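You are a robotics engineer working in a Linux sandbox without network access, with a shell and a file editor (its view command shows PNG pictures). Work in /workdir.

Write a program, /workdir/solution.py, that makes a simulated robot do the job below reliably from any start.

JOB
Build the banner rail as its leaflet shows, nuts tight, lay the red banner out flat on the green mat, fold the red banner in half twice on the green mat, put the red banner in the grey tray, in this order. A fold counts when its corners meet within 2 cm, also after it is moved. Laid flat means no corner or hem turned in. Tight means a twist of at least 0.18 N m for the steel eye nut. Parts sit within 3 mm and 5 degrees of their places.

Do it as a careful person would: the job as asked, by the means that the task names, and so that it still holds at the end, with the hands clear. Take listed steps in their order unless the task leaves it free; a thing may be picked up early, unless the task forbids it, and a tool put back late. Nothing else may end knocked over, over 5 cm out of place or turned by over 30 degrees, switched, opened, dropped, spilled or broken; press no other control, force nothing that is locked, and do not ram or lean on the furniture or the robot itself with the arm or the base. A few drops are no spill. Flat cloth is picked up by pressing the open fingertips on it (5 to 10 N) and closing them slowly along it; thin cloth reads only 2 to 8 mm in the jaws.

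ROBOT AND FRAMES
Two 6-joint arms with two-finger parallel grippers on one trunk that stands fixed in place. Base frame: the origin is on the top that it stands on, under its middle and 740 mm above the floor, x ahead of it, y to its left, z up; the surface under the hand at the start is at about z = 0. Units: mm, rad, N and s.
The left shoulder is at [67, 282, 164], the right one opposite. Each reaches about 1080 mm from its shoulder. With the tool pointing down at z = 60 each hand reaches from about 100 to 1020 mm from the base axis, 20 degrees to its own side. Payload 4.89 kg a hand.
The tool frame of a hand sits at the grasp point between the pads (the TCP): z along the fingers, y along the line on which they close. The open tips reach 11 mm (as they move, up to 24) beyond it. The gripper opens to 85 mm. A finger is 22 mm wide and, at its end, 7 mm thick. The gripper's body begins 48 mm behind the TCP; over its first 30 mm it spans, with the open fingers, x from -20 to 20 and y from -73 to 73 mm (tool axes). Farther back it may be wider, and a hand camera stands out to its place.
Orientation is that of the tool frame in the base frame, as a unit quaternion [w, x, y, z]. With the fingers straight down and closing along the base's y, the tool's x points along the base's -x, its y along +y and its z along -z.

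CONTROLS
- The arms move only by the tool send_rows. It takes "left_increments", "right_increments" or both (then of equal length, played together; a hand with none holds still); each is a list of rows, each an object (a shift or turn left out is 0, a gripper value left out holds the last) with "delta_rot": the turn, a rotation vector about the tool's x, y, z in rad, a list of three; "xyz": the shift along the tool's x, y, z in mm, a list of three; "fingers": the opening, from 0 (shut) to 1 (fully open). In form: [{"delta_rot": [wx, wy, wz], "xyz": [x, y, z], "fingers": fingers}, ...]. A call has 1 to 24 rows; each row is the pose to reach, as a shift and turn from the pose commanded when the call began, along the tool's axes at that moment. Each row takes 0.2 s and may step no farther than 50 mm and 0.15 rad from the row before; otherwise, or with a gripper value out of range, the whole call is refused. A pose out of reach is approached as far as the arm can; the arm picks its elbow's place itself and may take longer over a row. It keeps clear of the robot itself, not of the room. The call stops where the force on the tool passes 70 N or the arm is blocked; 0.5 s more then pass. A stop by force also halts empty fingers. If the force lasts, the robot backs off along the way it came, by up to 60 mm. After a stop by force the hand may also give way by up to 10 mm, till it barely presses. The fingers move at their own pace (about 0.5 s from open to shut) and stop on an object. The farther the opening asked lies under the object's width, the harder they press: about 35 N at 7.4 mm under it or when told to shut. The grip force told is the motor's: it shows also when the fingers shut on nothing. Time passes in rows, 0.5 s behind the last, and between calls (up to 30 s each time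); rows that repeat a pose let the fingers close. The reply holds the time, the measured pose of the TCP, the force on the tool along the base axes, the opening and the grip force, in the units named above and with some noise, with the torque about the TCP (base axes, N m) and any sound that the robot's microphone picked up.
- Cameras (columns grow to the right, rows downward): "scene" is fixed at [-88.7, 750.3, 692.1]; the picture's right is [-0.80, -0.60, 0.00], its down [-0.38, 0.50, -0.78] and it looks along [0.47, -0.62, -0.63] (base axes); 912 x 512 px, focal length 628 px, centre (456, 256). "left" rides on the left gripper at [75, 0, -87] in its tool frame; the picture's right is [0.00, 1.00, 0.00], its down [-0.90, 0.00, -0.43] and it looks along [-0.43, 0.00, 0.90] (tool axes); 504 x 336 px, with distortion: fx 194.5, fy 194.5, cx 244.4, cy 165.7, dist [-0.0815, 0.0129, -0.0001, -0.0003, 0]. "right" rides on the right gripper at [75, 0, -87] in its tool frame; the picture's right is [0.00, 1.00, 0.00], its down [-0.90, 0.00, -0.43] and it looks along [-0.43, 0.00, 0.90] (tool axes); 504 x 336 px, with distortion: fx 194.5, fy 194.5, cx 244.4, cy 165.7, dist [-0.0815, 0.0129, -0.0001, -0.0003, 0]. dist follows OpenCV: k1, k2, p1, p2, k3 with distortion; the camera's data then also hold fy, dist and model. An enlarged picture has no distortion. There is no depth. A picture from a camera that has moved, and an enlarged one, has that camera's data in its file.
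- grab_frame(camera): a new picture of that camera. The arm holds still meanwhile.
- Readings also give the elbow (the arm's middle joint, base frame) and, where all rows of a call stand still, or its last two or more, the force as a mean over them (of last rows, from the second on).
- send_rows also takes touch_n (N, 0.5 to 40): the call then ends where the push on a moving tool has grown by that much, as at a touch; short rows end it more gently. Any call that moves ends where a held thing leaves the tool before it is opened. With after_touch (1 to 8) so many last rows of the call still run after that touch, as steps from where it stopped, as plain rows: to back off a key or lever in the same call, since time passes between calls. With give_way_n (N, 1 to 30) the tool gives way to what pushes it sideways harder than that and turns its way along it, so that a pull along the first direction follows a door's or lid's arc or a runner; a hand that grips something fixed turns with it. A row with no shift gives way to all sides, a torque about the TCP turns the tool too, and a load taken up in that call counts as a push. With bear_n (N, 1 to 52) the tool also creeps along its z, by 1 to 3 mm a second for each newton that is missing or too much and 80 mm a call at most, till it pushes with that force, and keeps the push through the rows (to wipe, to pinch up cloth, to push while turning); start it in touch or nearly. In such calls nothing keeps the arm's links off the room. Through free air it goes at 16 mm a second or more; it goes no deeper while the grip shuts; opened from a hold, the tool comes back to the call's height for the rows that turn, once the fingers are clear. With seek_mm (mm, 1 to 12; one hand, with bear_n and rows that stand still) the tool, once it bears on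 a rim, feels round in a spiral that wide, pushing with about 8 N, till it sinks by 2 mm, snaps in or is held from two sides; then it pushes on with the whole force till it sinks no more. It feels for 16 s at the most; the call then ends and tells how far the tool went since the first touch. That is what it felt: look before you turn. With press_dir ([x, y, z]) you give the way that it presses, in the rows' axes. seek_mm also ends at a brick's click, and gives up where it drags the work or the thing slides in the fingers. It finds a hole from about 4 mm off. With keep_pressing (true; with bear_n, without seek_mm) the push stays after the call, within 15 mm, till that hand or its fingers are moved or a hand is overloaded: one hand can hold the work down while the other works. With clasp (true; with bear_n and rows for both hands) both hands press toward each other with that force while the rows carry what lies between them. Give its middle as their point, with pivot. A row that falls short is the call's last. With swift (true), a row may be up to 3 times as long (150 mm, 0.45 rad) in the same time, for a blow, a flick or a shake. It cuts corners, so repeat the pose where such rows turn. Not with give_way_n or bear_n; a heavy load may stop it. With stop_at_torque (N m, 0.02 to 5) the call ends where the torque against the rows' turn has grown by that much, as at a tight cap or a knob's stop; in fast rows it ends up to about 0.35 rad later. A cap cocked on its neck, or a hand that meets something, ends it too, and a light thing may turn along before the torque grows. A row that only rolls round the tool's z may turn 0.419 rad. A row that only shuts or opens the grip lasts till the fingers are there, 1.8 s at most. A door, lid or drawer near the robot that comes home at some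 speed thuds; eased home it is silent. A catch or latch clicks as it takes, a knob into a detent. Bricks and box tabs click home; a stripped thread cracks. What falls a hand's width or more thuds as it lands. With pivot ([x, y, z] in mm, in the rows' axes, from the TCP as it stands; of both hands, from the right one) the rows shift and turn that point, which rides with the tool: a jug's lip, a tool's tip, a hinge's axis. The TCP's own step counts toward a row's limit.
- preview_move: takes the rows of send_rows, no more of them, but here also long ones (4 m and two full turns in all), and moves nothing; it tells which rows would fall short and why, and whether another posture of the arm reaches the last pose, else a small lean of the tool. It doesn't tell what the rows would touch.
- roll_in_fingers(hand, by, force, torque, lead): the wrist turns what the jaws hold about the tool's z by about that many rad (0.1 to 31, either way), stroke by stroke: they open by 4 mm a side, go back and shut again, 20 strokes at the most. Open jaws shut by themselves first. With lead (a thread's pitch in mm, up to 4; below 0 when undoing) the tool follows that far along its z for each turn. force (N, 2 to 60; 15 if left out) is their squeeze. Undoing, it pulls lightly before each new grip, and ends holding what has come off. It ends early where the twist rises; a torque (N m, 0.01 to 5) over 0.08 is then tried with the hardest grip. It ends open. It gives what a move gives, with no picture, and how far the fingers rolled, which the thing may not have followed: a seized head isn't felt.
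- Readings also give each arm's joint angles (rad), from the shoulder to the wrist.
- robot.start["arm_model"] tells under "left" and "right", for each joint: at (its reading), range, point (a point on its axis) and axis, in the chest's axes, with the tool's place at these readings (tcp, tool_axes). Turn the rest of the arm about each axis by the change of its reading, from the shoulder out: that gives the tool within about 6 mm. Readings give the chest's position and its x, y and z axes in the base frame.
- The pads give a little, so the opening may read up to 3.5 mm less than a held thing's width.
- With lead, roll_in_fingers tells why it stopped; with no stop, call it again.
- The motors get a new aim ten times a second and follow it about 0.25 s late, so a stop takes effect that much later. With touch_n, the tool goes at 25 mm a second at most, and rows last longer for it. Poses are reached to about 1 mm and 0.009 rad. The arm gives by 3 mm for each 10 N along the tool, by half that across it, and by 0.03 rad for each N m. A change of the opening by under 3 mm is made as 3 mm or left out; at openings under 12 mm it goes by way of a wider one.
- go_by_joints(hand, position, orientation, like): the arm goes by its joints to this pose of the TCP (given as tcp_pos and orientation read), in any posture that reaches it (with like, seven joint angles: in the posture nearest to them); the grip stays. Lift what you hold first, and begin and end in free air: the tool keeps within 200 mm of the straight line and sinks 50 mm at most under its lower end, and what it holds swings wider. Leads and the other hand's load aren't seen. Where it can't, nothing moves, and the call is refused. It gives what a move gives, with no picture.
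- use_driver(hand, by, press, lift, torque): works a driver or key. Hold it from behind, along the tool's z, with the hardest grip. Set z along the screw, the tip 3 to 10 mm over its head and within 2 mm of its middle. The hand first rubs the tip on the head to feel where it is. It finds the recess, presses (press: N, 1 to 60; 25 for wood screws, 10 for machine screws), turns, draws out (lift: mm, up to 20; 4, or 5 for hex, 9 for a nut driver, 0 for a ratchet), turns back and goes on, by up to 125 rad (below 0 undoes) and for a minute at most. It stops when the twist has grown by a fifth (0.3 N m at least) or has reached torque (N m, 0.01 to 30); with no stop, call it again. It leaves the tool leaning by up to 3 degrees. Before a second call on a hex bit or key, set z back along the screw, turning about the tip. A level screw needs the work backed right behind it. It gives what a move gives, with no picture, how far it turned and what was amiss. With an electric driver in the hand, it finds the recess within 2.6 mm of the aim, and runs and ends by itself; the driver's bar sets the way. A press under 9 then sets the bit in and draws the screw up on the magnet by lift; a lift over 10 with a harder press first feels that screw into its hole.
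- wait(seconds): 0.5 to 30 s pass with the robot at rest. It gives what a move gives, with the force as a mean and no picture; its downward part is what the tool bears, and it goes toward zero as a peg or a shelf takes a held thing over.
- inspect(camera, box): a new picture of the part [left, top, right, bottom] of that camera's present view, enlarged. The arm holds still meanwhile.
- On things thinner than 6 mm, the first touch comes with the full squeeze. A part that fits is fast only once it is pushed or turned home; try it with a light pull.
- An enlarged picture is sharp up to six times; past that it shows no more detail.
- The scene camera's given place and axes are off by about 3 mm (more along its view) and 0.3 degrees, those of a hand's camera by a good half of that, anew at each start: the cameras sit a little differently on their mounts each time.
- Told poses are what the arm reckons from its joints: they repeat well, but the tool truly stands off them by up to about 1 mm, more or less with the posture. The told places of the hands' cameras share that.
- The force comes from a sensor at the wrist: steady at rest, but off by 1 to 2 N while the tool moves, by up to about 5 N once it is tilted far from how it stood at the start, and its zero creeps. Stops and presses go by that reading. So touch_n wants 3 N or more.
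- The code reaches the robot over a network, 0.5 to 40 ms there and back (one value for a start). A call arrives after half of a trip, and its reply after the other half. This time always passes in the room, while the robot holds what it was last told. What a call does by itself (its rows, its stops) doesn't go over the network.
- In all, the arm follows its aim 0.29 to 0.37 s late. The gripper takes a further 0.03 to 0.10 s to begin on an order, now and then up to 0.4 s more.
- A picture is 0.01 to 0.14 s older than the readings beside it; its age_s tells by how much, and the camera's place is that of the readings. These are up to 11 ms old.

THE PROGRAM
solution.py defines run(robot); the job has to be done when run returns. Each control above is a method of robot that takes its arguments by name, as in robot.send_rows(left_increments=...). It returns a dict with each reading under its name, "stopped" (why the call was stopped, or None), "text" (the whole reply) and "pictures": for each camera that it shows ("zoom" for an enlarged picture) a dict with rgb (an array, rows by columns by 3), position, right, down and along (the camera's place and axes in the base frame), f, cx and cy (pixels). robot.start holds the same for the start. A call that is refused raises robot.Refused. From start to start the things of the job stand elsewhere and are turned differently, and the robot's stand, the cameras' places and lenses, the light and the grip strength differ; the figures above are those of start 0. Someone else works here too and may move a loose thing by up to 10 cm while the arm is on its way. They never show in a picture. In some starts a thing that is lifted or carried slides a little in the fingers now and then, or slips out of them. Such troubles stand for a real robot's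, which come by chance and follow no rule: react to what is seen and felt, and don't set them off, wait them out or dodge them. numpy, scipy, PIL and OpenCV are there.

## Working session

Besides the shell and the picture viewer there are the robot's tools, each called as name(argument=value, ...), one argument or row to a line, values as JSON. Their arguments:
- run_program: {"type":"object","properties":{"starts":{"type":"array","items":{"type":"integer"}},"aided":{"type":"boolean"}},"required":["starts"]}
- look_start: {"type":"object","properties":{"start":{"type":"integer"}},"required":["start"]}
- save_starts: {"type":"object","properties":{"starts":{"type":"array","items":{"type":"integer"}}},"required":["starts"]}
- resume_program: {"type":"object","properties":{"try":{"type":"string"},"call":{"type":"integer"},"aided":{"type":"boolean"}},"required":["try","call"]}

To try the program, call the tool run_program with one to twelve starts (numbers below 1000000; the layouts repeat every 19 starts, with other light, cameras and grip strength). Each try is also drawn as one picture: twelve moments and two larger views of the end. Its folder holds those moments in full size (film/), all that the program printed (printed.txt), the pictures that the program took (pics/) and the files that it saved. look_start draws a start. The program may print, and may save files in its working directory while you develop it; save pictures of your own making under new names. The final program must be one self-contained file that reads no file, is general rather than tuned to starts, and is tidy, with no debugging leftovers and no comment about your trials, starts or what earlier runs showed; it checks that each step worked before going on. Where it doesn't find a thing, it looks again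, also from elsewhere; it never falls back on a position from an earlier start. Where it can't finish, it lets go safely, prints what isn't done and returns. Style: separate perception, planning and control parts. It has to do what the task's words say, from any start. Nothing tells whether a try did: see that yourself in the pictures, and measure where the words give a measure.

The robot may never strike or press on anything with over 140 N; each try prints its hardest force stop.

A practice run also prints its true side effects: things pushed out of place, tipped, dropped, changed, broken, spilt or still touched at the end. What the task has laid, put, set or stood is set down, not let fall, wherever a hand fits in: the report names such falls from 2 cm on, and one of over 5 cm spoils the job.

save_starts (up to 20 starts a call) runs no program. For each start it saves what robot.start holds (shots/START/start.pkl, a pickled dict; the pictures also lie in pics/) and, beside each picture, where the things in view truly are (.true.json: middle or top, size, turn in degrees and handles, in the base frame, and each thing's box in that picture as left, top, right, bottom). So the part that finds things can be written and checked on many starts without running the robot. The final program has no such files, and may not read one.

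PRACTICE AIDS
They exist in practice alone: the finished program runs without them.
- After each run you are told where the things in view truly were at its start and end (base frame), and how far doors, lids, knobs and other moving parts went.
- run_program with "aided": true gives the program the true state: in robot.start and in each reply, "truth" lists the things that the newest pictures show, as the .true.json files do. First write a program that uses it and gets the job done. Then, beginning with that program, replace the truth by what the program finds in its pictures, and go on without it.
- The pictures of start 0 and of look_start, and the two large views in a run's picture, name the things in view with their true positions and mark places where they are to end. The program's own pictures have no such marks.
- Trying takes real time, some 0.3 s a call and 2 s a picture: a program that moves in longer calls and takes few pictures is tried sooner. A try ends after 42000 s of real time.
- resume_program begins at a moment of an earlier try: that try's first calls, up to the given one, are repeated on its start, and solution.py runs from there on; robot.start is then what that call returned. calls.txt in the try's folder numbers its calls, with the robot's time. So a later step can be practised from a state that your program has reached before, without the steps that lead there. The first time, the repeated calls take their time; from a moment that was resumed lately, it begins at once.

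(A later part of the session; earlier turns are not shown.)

```bash
cd /workdir && cat src/45_pinches.py; cat src/30_banner.py
```

```text
# ======================================================================================
# Planning: where to pinch the banner and how to bring it down
# ======================================================================================

TIP_REACH = finger_reach(0)
NEAREST_REACH = 195.0
SIDE = {"left": 1.0, "right": -1.0}


class Pinch:
    """Where open jaws are set on the cloth; inward runs from the outer finger to the inner one.

    The hand first moves inward by lead, and as the jaws close by drift times half the opening: with 1 the
    inner finger stays put. The cloth that is to be pulled taut leaves the jaws at the angle slant from inward.
    """

    def __init__(self, hand, spot, inward, yaw, axes, opening, drift):
        self.hand, self.spot, self.inward, self.yaw, self.axes = hand, np.asarray(spot, float), inward, yaw, axes
        self.opening, self.drift, self.lead, self.slant = opening, drift, 0.0, 0.0

    def pull_along(self, way):
        self.slant = wrap(heading(way) - heading(self.inward))

    def turn_to_partner(self, mat):
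        """Turns so that the pull runs along the mat toward the other hand; returns the angle turned by."""
        change = wrap(ahead_of(mat) - self.slant) - self.yaw
        self.yaw, self.inward = self.yaw + change, direction(heading(self.inward) + change)
        return change


def on_mat(mat, ahead, left):
    return mat.point(left, -ahead)


def ahead_of(mat):
    return mat.angle - math.pi / 2


def by_tips(tips, axes):
    """The pose at which the shut fingertips are at this point."""
    return tips - TIP_REACH * axes[:, 2], axes


def in_reach(hand, tips, axes):
    """A pose in the air; near its own base the hand has to lean away from it."""
    away = heading(tips[:2] - ARM_BASE[hand])
    for lean in np.arange(0, 0.9, 0.02):
        pose = by_tips(tips, leaned(axes, away, lean))
        if norm((pose[0] - WRIST_TO_TCP * pose[1][:, 2])[:2] - ARM_BASE[hand]) > 278:
            break
    return pose


def aloft(hand, tips, yaw):
    return in_reach(hand, tips, tool(yaw))


def hovering(touch, gap):
    """The pose and opening with which the fingertips stand this far above the mat, on their way to a spot."""
    back = finger_reach(touch.opening) + (gap + 11 * abs(touch.axes[2, 0])) / -touch.axes[2, 2]
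    return at_height(touch.spot, MAT_TOP) - back * touch.axes[:, 2], touch.axes, touch.opening


def closing(start, end):
    """Openings, one a row, for jaws that close slowly on cloth."""
    return [*np.linspace(start, end, 6)[1:], end]


def stance(hand, spots, yaw, opening, scene, lean=0.0):
    """Axes with which both fingertips can stand on each spot, leaning as little off lean as can be; or None."""
    for change in (0, 0.12, -0.12, 0.24, -0.24, 0.36, -0.36, 0.48, -0.48, 0.6, -0.6):
        poses = [by_tips(at_height(spot, MAT_TOP), tool(yaw, lean + change)) for spot in spots]
        if all(reach_margin(hand, *pose) > 4 and norm(pose[0][:2] - ARM_BASE[hand]) > NEAREST_REACH
               and scene.hand_room(*pose, opening) > 8 and abs(wrist_roll(hand, *pose)) < 2.9 for pose in poses):
            return poses[0][1]
    return None


def pinch_at(hand, spot, inward, scene, opening=44.0, drift=1.0):
    """A pinch whose inner finger is the one that normally faces the other hand, or None if out of reach."""
    for way in heading(inward) + vec(0, 0.13, -0.13, 0.26, -0.26):
        yaw = way + SIDE[hand] * math.pi / 2
        axes = stance(hand, [spot, spot + direction(way) * drift * opening / 2], yaw, opening, scene)
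        if axes is not None:
            facing = arm_heading(hand, at_height(spot, 0), axes)
            return Pinch(hand, spot, direction(way), facing + wrap(yaw - facing), axes, opening, drift)
    return None


def leg_pinch(hand, cloth, tip, legs, scene, further=0.0):
    """A pinch that closes along a hem beside a tip, on the first of these legs that is in reach."""
    for leg in legs:
        spot = tip.xy + leg.along * (40 + further + np.clip(1.4 * tip.gap - 20, 0, 25)) + leg.normal * 10
        depth = np.mean(cloth.depth([spot + leg.along * step for step in (-10, 0, 26)]))
        pinch = pinch_at(hand, spot + leg.normal * np.clip(10 - depth, -6, 8), leg.along, scene)
        if pinch:
            return pinch
    return None


def corner_pinches(cloth, scene, bunch=None):
    """Pinches for the right hand, each with the face that it holds; the likeliest right-handed corner first.

    Tips near the bunch, a place where a pinch took several layers, come last.
    """
    options = []
    for tip in cloth.tips():
        pinch = leg_pinch("right", cloth, tip, [leg for leg in tip.legs[::-1] if leg.length > 0], scene)
        if pinch:
            pinch.pull_along(tip.inward)
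            jut = min(norm(tip.xy - cloth.centre), 170)
            bunched = bunch is not None and norm(pinch.spot - bunch) < 100
            options.append((cornerness(tip) + jut / 25 + 2 * cloth.handedness(tip) - 10 * bunched, pinch, tip.front))
    return [option[1:] for option in sorted(options, key=lambda option: -option[0])]


def heap_pinch(hand, cloth, scene):
    """A wide pinch as near to the middle of the cloth as is in reach, or None."""
    depths = np.where(cloth.mask, cloth.depths, 0)
    while depths.max() > 8:
        spot = cloth.plan.xy[np.unravel_index(depths.argmax(), depths.shape)]
        for angle in (1.6, 0.8, 2.4, 0.0, 3.1):
            pinch = pinch_at(hand, spot, direction(angle), scene, 70.0, 0.0)
            if pinch:
                return pinch
        depths[np.linalg.norm(cloth.plan.xy - spot, axis=-1) < 35] = 0
    return None


def leg_toward(tip, point, agreement):
    """The straight edge of a tip that runs toward a point, or None."""
    leg = max(tip.legs, key=lambda leg: leg.along @ (point - tip.xy))
    return leg if leg.length >= 54 and leg.along @ unit(point - tip.xy) > agreement else None


def long_hems(cloth, mat):
    """Pairs of corners, left and right, with a long hem between them, each with the side it lies on (1: far)."""
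    corners, hems = [tip for tip in cloth.tips() if cornerness(tip) > 0.8], []
    for a in corners:
        for b in corners:
            span = b.xy - a.xy
            if -span @ mat.basis[0] > 0.6 * norm(span) and -40 < norm(span) - BANNER_SIZE[0] < 25:
                legs = leg_toward(a, b.xy, 0.93), leg_toward(b, a.xy, 0.93)
                if all(legs) and legs[0].normal @ legs[1].normal > 0:
                    hems.append((a, b, -np.sign(legs[0].normal @ across(span))))
    return hems


def descent(depth, run):
    """How far on and how high the fingertips go to draw out cloth that hangs by depth, its hem trailing at once."""
    return [(0.0, depth + 14), (18.0, depth - 4), (50.0, depth - 24), (run - 22, 28.0)]


def fold_pinches(ends, insets, leans, openings, scene):
    """Pinches at both ends of a line, closing across it; each value is given for left and right."""
    pinches = []
    for hand, end, opposite, inset, lean, opening in zip(HANDS, ends, ends[::-1], insets, leans, openings):
        inward = unit(opposite - end)
        yaw = heading(inward if lean < 0 else -inward)
        axes = stance(hand, [end + inward * inset], yaw, opening, scene, lean)
        if axes is None:
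            return None
        pinches.append(Pinch(hand, end + inward * inset, across(inward), yaw, axes, opening, 0.0))
    return pinches


def spine_pinch(sheet, scene, opening=56.0, lead=10.0):
    """A pinch over the middle of the last fold, which faces the robot or the right; None if out of reach."""
    ends = max(((sheet.corners[k - 1], sheet.corners[k]) for k in range(4) if sheet.sides[k] > sheet.sides.mean()),
               key=lambda ends: across(ends[1] - ends[0]).sum())
    inward = across(unit(ends[1] - ends[0]))
    pinch = pinch_at("right", np.mean(ends, 0) + inward * (opening / 2 - lead - 3), inward, scene, opening)
    if pinch:
        pinch.lead = lead
    return pinch


# ======================================================================================
# Planning: sliding the open banner over the mat
# ======================================================================================

# Fingertips that press on the cloth at spot and move by shift.
Slide = namedtuple("Slide", "hand spot shift axes opening")


def slide_between(hands, start, end, scene, opening=30.0):
    """A slide for the first of these hands that reaches both places, or None."""
    for hand in hands:
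        for yaw in ahead_of(scene.mat) - SIDE[hand] * vec(0, 1.57, 0.8, -0.8, -1.57):
            axes = stance(hand, [start, end], yaw, opening, scene)
            if axes is not None:
                return Slide(hand, start, end - start, axes, opening)
    return None


def wrists_apart(one, another):
    """Whether two hands that slide together keep clear of each other."""
    return all(norm(at_height(one.spot - another.spot + share * (one.shift - another.shift), 0)
                    - (WRIST_TO_TCP + TIP_REACH) * (one.axes[:, 2] - another.axes[:, 2])) > 195 for share in (0, 1))


def edge_slides(hands, spot, shift, edge, scene):
    """Slides that draw the banner straight: one at the spot and, on a long edge, one further along it; or None."""
    if norm(edge) < BANNER_SIZE.mean():
        slide = slide_between(hands, spot, spot + shift, scene)
        return slide and [slide]
    slide = slide_between(hands[:1], spot, spot + shift, scene)
    for share in (0.83, 0.75, 0.67, 0.6, 0.53):
        partner = slide and slide_between(hands[1:], spot + share * edge, spot + share * edge + shift, scene)
        if partner and wrists_apart(slide, partner):
            return [slide, partner]
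    return None


def scrape_slides(sheet, index, scene):
    """Slides that take a corner which is turned under out past the mat's edge, and others that bring it back.

    The turned piece drops behind the edge and catches there.
    """
    corner, ear = sheet.corners[index], 1.41 * sheet.gaps[index]
    hands = HANDS if index < 2 else HANDS[::-1]
    for behind, beside in ((index ^ 1, 3 - index), (3 - index, index ^ 1)):
        out, edge = unit(corner - sheet.corners[behind]), sheet.corners[beside] - corner
        steps = np.arange(0, 200, 2.0)
        track = corner + steps[:, None] * out
        room = np.min([scene.ground_room(track + share * edge) for share in (0, 0.5, 1)], 0)
        past, free = scene.mat.outside(track), np.logical_and.accumulate(room > -4)
        usable = free & (past > ear + 8) & (past < ear + 22)
        if usable.any():
            shift = out * steps[usable].max()
            moves = [edge_slides(hands, corner - out * (ear + 30) + unit(edge) * 40, shift, edge, scene),
                     edge_slides(hands, sheet.corners[behind] + shift + out * 45 + unit(edge) * 35, -shift - 5 * out, edge, scene)]
            if all(moves):
                return moves
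    return None


def corner_wipes(sheet, scene):
    """For each pair of corners, left and right, the wipes out over their tips that are in reach."""
    pairs = []
    for pair in ((0, 3), (1, 2)):
        wipes = []
        for hand, index in zip(HANDS, pair):
            corner, tip = sheet.corners[index], sheet.tips[index]
            out = unit(unit(corner - sheet.corners[index - 1]) + unit(corner - sheet.corners[index - 3]))
            end = (tip.xy if tip.gap and norm(tip.xy - corner) < 14 else corner) + 4 * out
            shift = out * np.clip(3.2 * sheet.gaps[index], 50, 115)
            axes = stance(hand, [end - shift, end], heading(-out), 0.0, scene)
            if axes is not None:
                wipes.append(Slide(hand, end - shift, shift, axes, 0.0))
        pairs.append(wipes)
    return [wipes for wipes in pairs if wipes]


def stretch_slides(sheet, scene, avoid):
    """The side to pull, and slides for both hands that draw it out from the opposite one and keep all on the mat."""
    options = []
    for side in range(4):
        a, b, c, d = np.roll(sheet.corners, 1 - side, 0)
        along, (length, depth) = unit(c - d), np.roll(BANNER_SIZE, side)
        out = -across(along)
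        for pull in range(6, 140, 12):
            ends = [(c + d) / 2 + out * (pull + depth) + along * way * length / 2 for way in (-1, 1)]
            overhang = scene.mat.outside(ends + [c + out * pull, d + out * pull]).max()
            cost = (abs(norm(c - d) - length) + sheet.dents[side - 2] + 3 * max(0.0, overhang + 6) + 0.1 * pull
                    + 10 * (side % 2) + 15 * (side == avoid))
            moves = []
            for corner, end, way, gap in zip((a, b), ends, (-1, 1), np.roll(sheet.gaps, 1 - side)):
                inset = -(17 + 0.7 * gap) * (way * along + out)
                moves.append((corner + inset, end + inset + 2 * way * along))
            options.append((cost, side, sorted(moves, key=lambda move: -move[0] @ (0.5, 1))))
    for _, side, moves in sorted(options, key=lambda option: option[0])[:20]:
        slides = [slide_between([hand], *move, scene, 14.0) for hand, move in zip(HANDS, moves)]
        if all(slides) and wrists_apart(*slides):
            return side, slides
    return None, None

# ======================================================================================
# Perception: the banner
# ======================================================================================

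BANNER_SIZE, BANNER_TOP = vec(434, 275), 4.5
OUTLINE_STEP = 2.0
EAR_GAP = 8.5
BORDER_INSET, PRINT_WARMTH = 17.0, 0.6
# Stretches of the outline (from, to, allowed miss) in which a straight edge is sought beside a tip.
EDGE_FITS = ((8, 80, 2.6), (26, 90, 2.2), (8, 80, 4.0), (8, 54, 2.2), (6, 34, 2.0))
BLUNT_FITS = ((26, 90, 2.6), (44, 108, 2.6))

# An edge that leaves a tip: its direction, its normal into the cloth, how far it runs straight,
# and whether the border printed on the banner's front runs beside it.
Leg = namedtuple("Leg", "along normal length bordered")
# A place where the outline juts out. If it has two straight legs, xy is where they meet and gap how far
# the cloth stays from there. The first leg lies clockwise of the second; front tells which face is up.
Tip = namedtuple("Tip", "xy angle inward legs gap front")


def redness(rgb):
    logs = np.log(rgb.astype(np.float32) + 4)
    return logs[..., 0] - logs[..., 1]


def fit_line(points):
    """A point on the best line, its direction from the first point to the last, and the worst miss."""
    middle = points.mean(0)
    along = np.linalg.svd(points - middle, full_matrices=False)[2][0]
    along = along * np.sign(along @ (points[-1] - points[0]))
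    return middle, along, float(np.abs((points - middle) @ across(along)).max())


def meet(a, u, b, v):
    return a + u * ((b - a) @ across(v)) / (u @ across(v))


class Cloth:
    """The banner seen from above: its mask in a plan and its outline, counterclockwise."""

    def __init__(self, plan, mask):
        self.plan, self.mask, self.redness = plan, mask, redness(plan.rgb)
        green = plan.seen & (plan.colours()[0] < -0.4)
        self.front_redness = (np.median(self.redness[green]) if green.sum() > 100 else -0.4) + 1.41
        self.area, self.centre = mask.sum() * plan.pitch ** 2, plan.xy[mask].mean(0)
        self.cut_off = bool((morph(mask, cv2.MORPH_DILATE, 2) & ~np.pad(plan.seen[1:-1, 1:-1], 1)).any())
        self.depths = (ndimage.distance_transform_edt(mask) - ndimage.distance_transform_edt(~mask)) * plan.pitch
        ring = max(cv2.findContours(mask.astype(np.uint8), cv2.RETR_EXTERNAL, cv2.CHAIN_APPROX_NONE)[0], key=len)
        ring = ndimage.gaussian_filter1d(plan.point(ring[::-1, 0]), 1.0, axis=0, mode="wrap")
        lengths = np.r_[0, np.cumsum(np.linalg.norm(np.diff(ring, axis=0), axis=1))]
        marks = np.arange(0, lengths[-1], OUTLINE_STEP)
        self.outline = np.stack([np.interp(marks, lengths, ring[:, k]) for k in (0, 1)], 1)

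    def depth(self, points):
        """How far the points lie within the outline; below 0 outside."""
        return self.sample(self.depths, np.atleast_2d(points))

    def stretch(self, index, start, end):
        """The outline from start to end millimetres on from a point of it."""
        steps = np.arange(start, end + np.sign(end - start), np.sign(end - start) * OUTLINE_STEP) / OUTLINE_STEP
        return self.outline[(index + steps.astype(int)) % len(self.outline)]

    def sample(self, image, points):
        return ndimage.map_coordinates(image, np.moveaxis(self.plan.pixel(points), -1, 0)[::-1], order=1, mode="nearest")

    def straight_run(self, index, way, fits):
        """A point on the straight edge that leaves a point of the outline, its direction and its length."""
        for start, end, slack in fits:
            point, along, miss = fit_line(self.stretch(index, way * start, way * end))
            if miss < slack:
                return point, along, end
        return point, along, 0

    def leg(self, xy, along, normal, length):
        steps = np.arange(26, np.clip(length, 34, 64), 3.0)[:, None, None]
        insets = (BORDER_INSET + np.arange(-5, 6, 1.0))[None, :, None]
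        paleness = -self.sample(self.redness, xy + along * steps + normal * insets)
        beside = -self.sample(self.redness, xy + along * steps[:, 0] + normal * 7)
        return Leg(along, normal, length, bool(np.mean(paleness.max(1) - beside > 0.3) > 0.7))

    def tip_at(self, index):
        xy, gap = self.outline[index], 0.0
        close, beyond = ([self.straight_run(index, way, fits) for way in (1, -1)] for fits in (EDGE_FITS, BLUNT_FITS))
        for runs, skew, farthest in ((close, 0.3, 32), ((close[0], beyond[1]), 0.25, 45), ((beyond[0], close[1]), 0.25, 45),
                                     (close, 0.6, 32)):
            (a, u, length_u), (b, v, length_v) = runs
            angle = (heading(v) - heading(u)) % (2 * math.pi)
            if min(length_u, length_v) > 0 and abs(angle - math.pi / 2) < skew and norm(meet(a, u, b, v) - xy) < farthest:
                xy = meet(a, u, b, v)
                gap = self.distance_to(xy)
                break
        near = self.mask & (np.linalg.norm(self.plan.xy - xy, axis=-1) < 60 + gap)
        legs = (self.leg(xy, u, across(u), length_u), self.leg(xy, v, -across(v), length_v))
        front = np.percentile(self.redness[near & (self.depths > 1)], 65) > self.front_redness
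        return Tip(xy, angle, unit(self.plan.xy[near].mean(0) - xy), legs, gap, bool(front))

    def tips(self):
        back, ahead = (np.roll(self.outline, shift, 0) - self.outline for shift in (13, -13))
        angles = (np.arctan2(back[:, 1], back[:, 0]) - np.arctan2(ahead[:, 1], ahead[:, 0])) % (2 * math.pi)
        sharpest = (angles == ndimage.minimum_filter1d(angles, 33, mode="wrap")) & (angles < 2.6)
        tips = []
        for tip in sorted(map(self.tip_at, np.flatnonzero(sharpest)), key=cornerness, reverse=True):
            if all(norm(tip.xy - better.xy) > 15 for better in tips):
                tips.append(tip)
        return tips

    def distance_to(self, xy):
        return float(np.linalg.norm(self.outline - xy, axis=1).min())

    def handedness(self, tip):
        """1 if a long hem seems to leave a tip as its second leg, -1 if as its first, else 0."""
        steps = np.arange(50, 470, 10.0)
        first, second = (10 * np.cumprod(self.depth(tip.xy + 12 * leg.normal + steps[:, None] * leg.along) > -0.06 * steps).sum()
                         for leg in tip.legs)
        return int(np.sign(second - first)) if max(first, second) > 280 else 0


def cornerness(tip):
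    """How surely a tip is one of the banner's own corners, lying open: above 2 it can be trusted."""
    shorter, longer = sorted(leg.length for leg in tip.legs)
    borders = sum(leg.bordered for leg in tip.legs)
    score = 1.0 + min(shorter, 60) / 40 - (longer < 54) - tip.gap / 25 - max(0.0, abs(tip.angle - math.pi / 2) - 0.12) / 0.2
    return max(score, -1.0) + ((-2.0, -1.0, 2.0)[borders] if tip.front or borders else 0.0)


def find_cloth(view, ground, centre, half, pitch=1.5, z=BANNER_TOP):
    """The banner within half of centre, or None. On the ground (mat or tray) its pale print is told from what is bare."""
    plan = Plan(view, centre, half, z, pitch)
    red = plan.seen & (plan.colours()[0] > 0.3)
    warm, near = warmth(cv2.GaussianBlur(plan.rgb, (0, 0), 0.7)), morph(red, cv2.MORPH_DILATE, 30 / pitch)
    within = plan.seen & (ground.outside(plan.xy) < -4)
    bare = warm[within & ~morph(red, cv2.MORPH_DILATE, 8 / pitch)]
    pale = within & near & (warm > (np.percentile(bare, 30) + PRINT_WARMTH) / 2) if bare.size else red
    mask = morph(red, cv2.MORPH_CLOSE, 4 / pitch) | pale
    mask = largest(ndimage.binary_fill_holes(morph(mask, cv2.MORPH_OPEN, 1)))
    return Cloth(plan, mask) if mask.sum() * pitch ** 2 > 600 else None


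class Sheet:
    """Four straight edges fitted to a cloth: corners far left, near left, near right and far right.

    Side k ends at corner k. A corner's gap is the cloth missing there, a side's dent how much it wavers.
    """

    def __init__(self, cloth, mat):
        box = box_round(cloth.plan, cloth.mask)
        frame = Box(box.xy, mat.angle + wrap(box.angle - mat.angle, math.pi / 2), (0, 0))
        local, self.cloth, self.dents, lines = frame.local(cloth.outline), cloth, [], []
        half = np.ptp(local, axis=0) / 2
        for axis, sign in ((1, -1), (0, 1), (1, 1), (0, -1)):
            along, out = local[:, 1 - axis], sign * local[:, axis]
            edge = (out > 0.3 * half[axis]) & (np.abs(along) < max(half[1 - axis] - 32, 0.5 * half[1 - axis]))
            points = cloth.outline[edge if edge.sum() > 5 else out > 0].astype(np.float32)
            dx, dy, x, y = cv2.fitLine(points, cv2.DIST_HUBER, 2.0, 0.01, 0.01).ravel()
            lines.append((vec(x, y), vec(dx, dy)))
            self.dents.append(float(np.ptp((points - (x, y)) @ vec(-dy, dx))))
        self.corners = np.array([meet(*lines[k], *lines[(k + 1) % 4]) for k in range(4)])
        self.tips = [self.tip_near(corner) for corner in self.corners]
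        self.gaps = [min(cloth.distance_to(corner), tip.gap or math.inf) for corner, tip in zip(self.corners, self.tips)]
        self.front = bool(np.percentile(cloth.redness[cloth.mask], 65) > cloth.front_redness)
        self.sides = np.linalg.norm(np.roll(self.corners, 1, 0) - self.corners, axis=1)
        self.skew = abs(norm(self.corners[0] - self.corners[2]) - norm(self.corners[1] - self.corners[3]))

    def tip_near(self, corner):
        cloth = self.cloth
        return cloth.tip_at(np.linalg.norm(cloth.outline - corner - 20 * unit(corner - cloth.centre), axis=1).argmin())

    def matches(self, size, slack, gap, dent):
        """Whether it is a rectangle of this size (far side first), within these limits."""
        return (np.abs(self.sides - np.tile(size, 2)).max() < slack and self.skew < 2 * slack
                and max(self.gaps) < gap and max(self.dents) < dent)

    def lies_on(self, box, margin=4.0):
        return box.outside(self.corners).max() < margin

    def is_open(self):
        return self.matches(BANNER_SIZE, 42, 48, 38)

    def is_flat(self):
        return self.matches(BANNER_SIZE, 9, EAR_GAP, 9.5)

    def is_halved(self):
        return self.matches(BANNER_SIZE * (0.5, 1) + 1, 13, 12, 14)

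    def is_quartered(self):
        size = BANNER_SIZE / 2 + (2, 0)
        return self.matches(size, 22, 16, 36) or self.matches(size[::-1], 22, 16, 36)


# ======================================================================================
# Perception: the tray
# ======================================================================================

TRAY_SIZE, TRAY_RIM, TRAY_FLOOR = vec(322, 222), 36.0, 4.0


def beside(mat):
    """Where the search for the tray begins."""
    return Box(mat.point(-430), mat.angle - math.pi / 2, TRAY_SIZE)


def find_tray(view, guess, half):
    """The tray within half of a guessed one, or None; what the picture leaves open stays as guessed."""
    plan = Plan(view, guess.xy, half + 220, TRAY_RIM, 4.0)
    hues, grey, light = plan.colours()
    plain = np.abs(hues) < 0.25
    known = view.shows(view.project(np.dstack([plan.xy, np.full(hues.shape, TRAY_RIM)])), past_fingers=True)
    darkest = max(-0.15, np.percentile(np.where(plain & known, light, -1.0)[known], 90) - 0.75) if known.any() else 0.0
    tray = plain & (grey > np.where(light > 0.4, 0.35, 0.6)) & (light > darkest)
    ground = (hues < -0.4) | (plain & (grey < 0.35) & (light > -0.6))
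    evidence = (known * (1.0 * tray - ground)).astype(np.float32)
    cut = np.ceil(np.ones(2) * half / plan.pitch).astype(int)
    best = (-math.inf,)
    for turned in np.arange(-0.7, 0.71, 0.035):
        box = Box(guess.xy, guess.angle + turned, TRAY_SIZE)
        edges = [at_height(box.point(*(TRAY_SIZE / 2 - inset) * (i, j)), z)
                 for i in (-1, 1) for j in (-1, 1) for inset, z in ((0, TRAY_RIM), (6, 0.0))]
        pattern = cv2.fillConvexPoly(np.zeros(hues.shape, np.float32), cv2.convexHull(plan.cast(edges)), 1)
        scores = cv2.matchTemplate(evidence, pattern[cut[1]:-cut[1], cut[0]:-cut[0]], cv2.TM_CCORR)
        shifts = (np.stack(np.meshgrid(*map(np.arange, scores.shape[::-1])), -1) - cut) * plan.pitch
        scores = scores - 1.5 * np.linalg.norm(shifts, axis=-1) - 150 * abs(turned)
        best = max(best, (scores.max(), turned, *((peak(scores) - cut) * plan.pitch)))
    found = Box(guess.xy + best[2:], guess.angle + best[1], TRAY_SIZE)
    within = evidence[found.outside(plan.xy) < 0]
    return found if (within > 0).sum() > 0.2 * within.size and (within < 0).sum() < 0.06 * within.size else None
```

```bash
cd /workdir && cat src/50_arms.py src/52_eyes.py src/10_geometry.py
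```

```text
# ======================================================================================
# Control: the two arms
# ======================================================================================

class Arms:
    """Moves the hands to poses in the base frame and keeps the newest readings."""

    ROWS = 24
    GIVE = 0.4  # mm for each newton along the tool

    def __init__(self, robot):
        self.robot = robot
        self.state = robot.start
        self.leaflet = None
        self.aim = {hand: (self.position(hand), self.axes(hand)) for hand in HANDS}

    def call(self, control, **arguments):
        try:
            reply = getattr(self.robot, control)(**arguments)
        except self.robot.Refused as refusal:
            raise Mishap(f"the robot refused {control}: {refusal}") from refusal
        if "left_tcp_pos" in reply:
            self.state = reply
        return reply

    def position(self, hand):
        return np.array(self.state[hand + "_tcp_pos"], float)

    def axes(self, hand):
        w, x, y, z = self.state[hand + "_orientation"]
        return Rotation.from_quat([x, y, z, w]).as_matrix()

    def width(self, hand):
        return float(self.state[hand + "_width"])

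    def force(self, hand):
        return np.array(self.state.get(hand + "_mean force", self.state[hand + "_ft_force"]), float)

    def joints(self, hand):
        return np.array(self.state[hand + "_joint angles"], float)

    def rows(self, hand, poses):
        """The rows for poses (position, axes, opening or None), counted from the commanded pose."""
        p0, r0 = self.aim[hand]
        return [{"xyz": (r0.T @ (p - p0)).tolist(), "delta_rot": rotvec_of(r0.T @ r).tolist(),
                 **({} if opening is None else {"fingers": float(np.clip(opening / 85.0, 0, 1))})}
                for p, r, opening in poses]

    def note_aim(self, hand, asked, stopped, pressing):
        """Keeps track of the commanded pose, which stops and presses move away from the pose asked."""
        (p, r), force = (self.position(hand), self.axes(hand)), self.force(hand)
        if stopped or norm(p - asked[0]) > 2.5 + self.GIVE * norm(force) + 100 * pressing:
            asked = (p, r)
        if pressing:
            self.aim[hand] = (asked[0] + r[:, 2] * ((p - self.GIVE * force - asked[0]) @ r[:, 2]), asked[1])
        else:
            trust = 0.25 * (norm(force) < 2.5)
            self.aim[hand] = (asked[0] + trust * (p - asked[0]), asked[1] @ turn(trust * rotvec_of(asked[1].T @ r)))

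    def play(self, tracks, **options):
        """Runs equally long lists of (position, axes, opening or None), one pose a row."""
        for first in range(0, len(next(iter(tracks.values()))), self.ROWS):
            parts = {hand: poses[first:first + self.ROWS] for hand, poses in tracks.items()}
            reply = self.call("send_rows", **{hand + "_increments": self.rows(hand, poses)
                                              for hand, poses in parts.items()}, **options)
            for hand, poses in parts.items():
                self.note_aim(hand, poses[-1], reply["stopped"], "bear_n" in options)
            if reply["stopped"] or any(norm(self.aim[hand][0] - poses[-1][0]) > 2 for hand, poses in parts.items()):
                break
        return reply

    def follow(self, stages, step=48.0, swing=0.145, **options):
        """Passes through stages, each {hand: (position, axes, opening)}; None keeps a value."""
        hands = [hand for hand in HANDS if any(hand in stage for stage in stages)]
        now = dict(self.aim)
        tracks = {hand: [] for hand in hands}
        for stage in stages:
            legs = {}
            for hand in hands:
                p0, r0 = now[hand]
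                p, r, opening = (tuple(stage.get(hand, ())) + (None,) * 3)[:3]
                now[hand] = (p0 if p is None else np.asarray(p, float), r0 if r is None else r)
                legs[hand] = (p0, r0, now[hand][0] - p0, rotvec_of(r0.T @ now[hand][1]), opening)
            pace = stage.get("step", step)
            count = max([stage.get("rows", 1)] + [
                math.ceil(max(norm(leg[2]) / pace, norm(leg[3]) / swing) - 1e-6) for leg in legs.values()])
            for hand, (p0, r0, shift, rotation, opening) in legs.items():
                tracks[hand] += [(p0 + shift * k / count, r0 @ turn(rotation * k / count), opening)
                                 for k in range(1, count + 1)]
        if max([step] + [stage.get("step", 0) for stage in stages]) > 50 or swing > 0.15:
            options["swift"] = True
        return self.play(tracks, **options)

    def move(self, hand, position=None, axes=None, opening=None, **options):
        return self.follow([{hand: (position, axes, opening)}], **options)

    def shift(self, hand, offset, opening=None, **options):
        return self.move(hand, self.aim[hand][0] + offset, None, opening, **options)

    def roll(self, hand, angle, pace, **options):
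        """Turns a hand about its own axis, by pace a row."""
        (p, r), count = self.aim[hand], max(2, math.ceil(abs(angle) / pace))
        return self.play({hand: [(p, r @ turn(UP * angle * k / count), None) for k in range(1, count + 1)]}, **options)

    def route(self, hand, goal, clearance):
        return plan_route(hand, self.aim[hand], goal, clearance, self.leaflet)

    def travel(self, goals, clearance=140.0, step=90.0, swing=0.3, opening=None):
        """Takes hands to {hand: (position, axes)} in arcs, no lower than clearance on the way."""
        routes = {hand: self.route(hand, goal, clearance) for hand, goal in goals.items()}
        costs = {hand: np.cumsum([0.0] + [
            max(norm(b[0] - a[0]) / step, norm(rotvec_of(a[1].T @ b[1])) / swing, 1e-4)
            for a, b in zip(route, route[1:])]) for hand, route in routes.items()}
        count = math.ceil(max(cost[-1] for cost in costs.values()) + 0.8)
        shares = np.cumsum([0.6] + [1.0] * (count - 2) + [0.6])[:count]
        tracks = {}
        for hand, route in routes.items():
            marks = np.interp(shares / shares[-1] * costs[hand][-1], costs[hand], np.arange(len(route)))
            tracks[hand] = []
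            for mark in marks:
                k = min(int(mark), len(route) - 2)
                (p0, r0), (p1, r1), part = route[k], route[k + 1], mark - k
                tracks[hand].append((p0 + (p1 - p0) * part, r0 @ turn(rotvec_of(r0.T @ r1) * part), opening))
        self.play(tracks, **({"swift": True} if step > 48 or swing > 0.145 else {}))
        for hand, goal in goals.items():
            self.expect_at(hand, goal[0])

    def expect_at(self, hand, position, tolerance=10.0):
        if norm(self.position(hand) - position) > tolerance:
            raise Mishap(f"the {hand} hand did not get where it was sent")

    def can_follow(self, hand, poses):
        rows = self.rows(hand, [(p, r, None) for p, r in poses])
        return self.call("preview_move", **{hand + "_increments": rows})["text"].startswith("every row")

# ======================================================================================
# Control: looking round
# ======================================================================================

class Eyes:
    """Takes pictures with the hand cameras."""

    def __init__(self, arms):
        self.arms = arms
        self.mount = {hand: np.zeros(6) for hand in HANDS}
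        self.sample = {hand: (self.whole(hand), arms.position(hand), arms.axes(hand)) for hand in HANDS}

    def whole(self, hand):
        return View(self.arms.call("grab_frame", camera=hand)["pictures"][hand], self.mount[hand])

    def pixels_of(self, hand, points):
        """Where points lie in the hand camera's present view."""
        view, position, axes = self.sample[hand]
        return view.project((points - self.arms.position(hand)) @ self.arms.axes(hand) @ axes.T + position)

    def enlarge(self, hand, points):
        pixels = self.pixels_of(hand, np.array(points, float))
        size = np.array(self.sample[hand][0].rgb.shape[1::-1])
        low = np.clip(pixels.min(0), 0, size - 40)
        high = np.clip(pixels.max(0), low + 30, size)
        picture = self.arms.call("inspect", camera=hand, box=[*low.tolist(), *high.tolist()])["pictures"]["zoom"]
        return View(picture, self.mount[hand])

    def area(self, hand, centre, half, z=0.0):
        return self.enlarge(hand, [at_height(centre + half * vec(i, j), z) for i in (-1, 1) for j in (-1, 1)])

    def spot(self, hand, point, radius):
        return self.enlarge(hand, circle(point, UP, radius, radius / 2)[:, :3])


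PART_RADII = {"flat spacer": 9.0, "tipped spacer": 11.0, "lying nut": 20.0, "standing nut": 15.0}


class Scene:
    """What has been seen on the table; posts are the tops of mounted nuts, missed the grasps that failed."""

    def __init__(self):
        self.mat = self.rail = self.strip = self.leaflet = self.tray = self.overview = None
        self.parts, self.posts, self.missed = [], [], []

    def floor_at(self, xy):
        return MAT_TOP if self.mat.outside(xy) < 0 else 0.0

    def covered(self):
        """The ground that the rail in its cradle and the loose strip take up."""
        boxes = [Box(self.rail.xy, self.rail.angle, RAIL_SIZE + (16, 16))] if self.rail else []
        return boxes + ([Box(self.strip.xy, self.strip.angle, STRIP_SIZE)] if self.strip else [])

    def hand_room(self, position, axes, opening):
        """How far a hand that stands on the table stays from the leaflet, the finished rail and the tray's rim."""
        body, tips = (position + points @ axes.T for points in (HAND_CORNERS, fingertip_corners(opening + 16)))
        gaps = [leaflet_clearance(self.leaflet, position, axes), body[:, 2].min() - MAT_TOP]
        if self.rail:
            cradle = self.covered()[0]
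            gaps += [np.maximum(cradle.outside(body), body[:, 2] - 85).min(), cradle.outside(tips).min()]
        if self.tray:
            gaps += [np.maximum(self.tray.outside(body), body[:, 2] - TRAY_RIM).min() - 4,
                     max(self.tray.outside(tips).min(), -self.tray.outside(tips).max() - 4)]
        return min(gaps)

    def ground_room(self, points):
        """How far points on the table lie from what stands round the mat."""
        boxes = self.covered() + [box for box in (self.leaflet, self.tray) if box]
        return np.min([box.outside(points) for box in boxes], 0)

    def rail_is_clear_of(self, part):
        return self.rail is None or self.rail.outside(part.xy) > 0

    def room_at(self, points, wanted):
        """How far the points are from all things but the wanted one."""
        gaps = [box.outside(points).min() for box in self.covered() if norm(box.xy - wanted.xy) > 10]
        gaps += [np.linalg.norm(points[:, :2] - part.xy, axis=1).min() - PART_RADII[part.kind]
                 for part in self.parts if norm(part.xy - wanted.xy) > 15]
        return min(gaps, default=100.0)

    def forget(self, xy):
        self.parts = [part for part in self.parts if norm(part.xy - xy) > 22]

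    def note(self, part):
        self.forget(part.xy)
        self.parts.append(part)

    def free_spot(self, size):
        """A bare box on the mat, as near to the rail as can be; its long side lies across the mat."""
        plan = Plan(self.overview, self.mat.xy, MAT_SIZE / 2, MAT_TOP, 3.0, self.mat.angle)
        taken = plan.xy[morph(plan.colours()[0] > 0.2, cv2.MORPH_OPEN, 1)]
        taken = np.vstack([taken.reshape(-1, 2)] + [part.xy for part in self.parts])
        spots = []
        for along in np.arange(-220, 221, 20):
            for side in (0, 40, -40, 80, -80) if size[0] < 150 else (0,):
                box = Box(self.mat.point(along, side), self.mat.angle - math.pi / 2, size)
                room = min([30.0, *box.outside(taken)])
                reach = min(reach_margin(hand, at_height(box.xy, 30), TOOL_DOWN) for hand in HANDS)
                spots.append((norm(box.xy - self.rail.xy) - 20 * room - 5 * min(reach, 40), box))
        return min(spots, key=lambda spot: spot[0])[1]
import math
from collections import namedtuple

import cv2
import numpy as np
from scipy import ndimage, optimize
from scipy.spatial.transform import Rotation

# ======================================================================================
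# Geometry
# ======================================================================================

UP = np.array([0.0, 0.0, 1.0])
TOOL_DOWN = np.diag([-1.0, 1.0, -1.0])
HANDS = ("left", "right")


class Failed(Exception):
    """A step of the job cannot be completed."""


class Mishap(Exception):
    """An attempt went wrong; another one may succeed."""


def vec(*values):
    return np.array(values, float)


def unit(v):
    v = np.asarray(v, float)
    return v / max(np.linalg.norm(v), 1e-9)


def norm(v):
    return float(np.linalg.norm(v))


def at_height(p, z):
    return vec(p[0], p[1], z)


def heading(v):
    return math.atan2(v[1], v[0])


def direction(angle):
    return vec(math.cos(angle), math.sin(angle))


def across(v):
    return vec(-v[1], v[0])


def wrap(angle, period=2 * math.pi):
    return (angle + period / 2) % period - period / 2


def turn(rotvec):
    return Rotation.from_rotvec(rotvec).as_matrix()


def rotvec_of(matrix):
    return Rotation.from_matrix(matrix).as_rotvec()


def tool(yaw=0.0, pitch=0.0):
    """Tool axes, fingers down. The camera faces along yaw; pitch > 0 leans the hand that way."""
    return turn([0, 0, yaw]) @ turn([0, pitch, 0]) @ TOOL_DOWN


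def other(hand):
    return "right" if hand == "left" else "left"


# The arms: base axes, the side on which the wrist is set off, and link lengths.
ARM_BASE = {"left": vec(60, 420), "right": vec(60, -420)}
WRIST_SIDE = {"left": -1.0, "right": 1.0}
WRIST_OFFSET, WRIST_TO_TCP = 133.0, 242.0


def finger_reach(opening):
    """How far the fingertips stand beyond the TCP."""
    return 24.0 - 13.0 * (opening / 85.0) ** 2.5


def arm_heading(hand, position, axes=TOOL_DOWN):
    """The direction in which the arm's plane points when its hand has this pose."""
    wrist = (position - WRIST_TO_TCP * axes[:, 2])[:2] - ARM_BASE[hand]
    return heading(wrist) - WRIST_SIDE[hand] * math.asin(min(1.0, WRIST_OFFSET / norm(wrist)))


def split_yaw(axes):
    """Returns yaw and lean (a rotation vector) with axes = Rz(yaw) turn(lean) TOOL_DOWN."""
    _, _, z, w = Rotation.from_matrix(axes @ TOOL_DOWN).as_quat()
    yaw = wrap(2 * math.atan2(z, w))
    return yaw, rotvec_of(turn([0, 0, -yaw]) @ axes @ TOOL_DOWN)


def wrist_roll(hand, position, axes):
    return wrap(split_yaw(axes)[0] - arm_heading(hand, position, axes))


def swing_path(hand, start, end, count=12):
    """Poses between two poses that circle the arm's base and keep the wrist within its range."""
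    ends = []
    for p, r in (start, end):
        offset = p[:2] - ARM_BASE[hand]
        bearing = wrap(heading(offset) + WRIST_SIDE[hand] * 0.6) - WRIST_SIDE[hand] * 0.6
        facing = bearing + wrap(arm_heading(hand, p, r) - bearing)
        ends.append(np.r_[bearing, norm(offset), p[2], facing + wrist_roll(hand, p, r), split_yaw(r)[1]])
    poses = []
    for k in range(1, count + 1):
        v = ends[0] + (ends[1] - ends[0]) * k / count
        poses.append((at_height(ARM_BASE[hand] + v[1] * direction(v[0]), v[2]),
                      turn([0, 0, v[3]]) @ turn(v[4:]) @ TOOL_DOWN))
    return poses


def leveled(axes):
    return tool(split_yaw(axes)[0])
```

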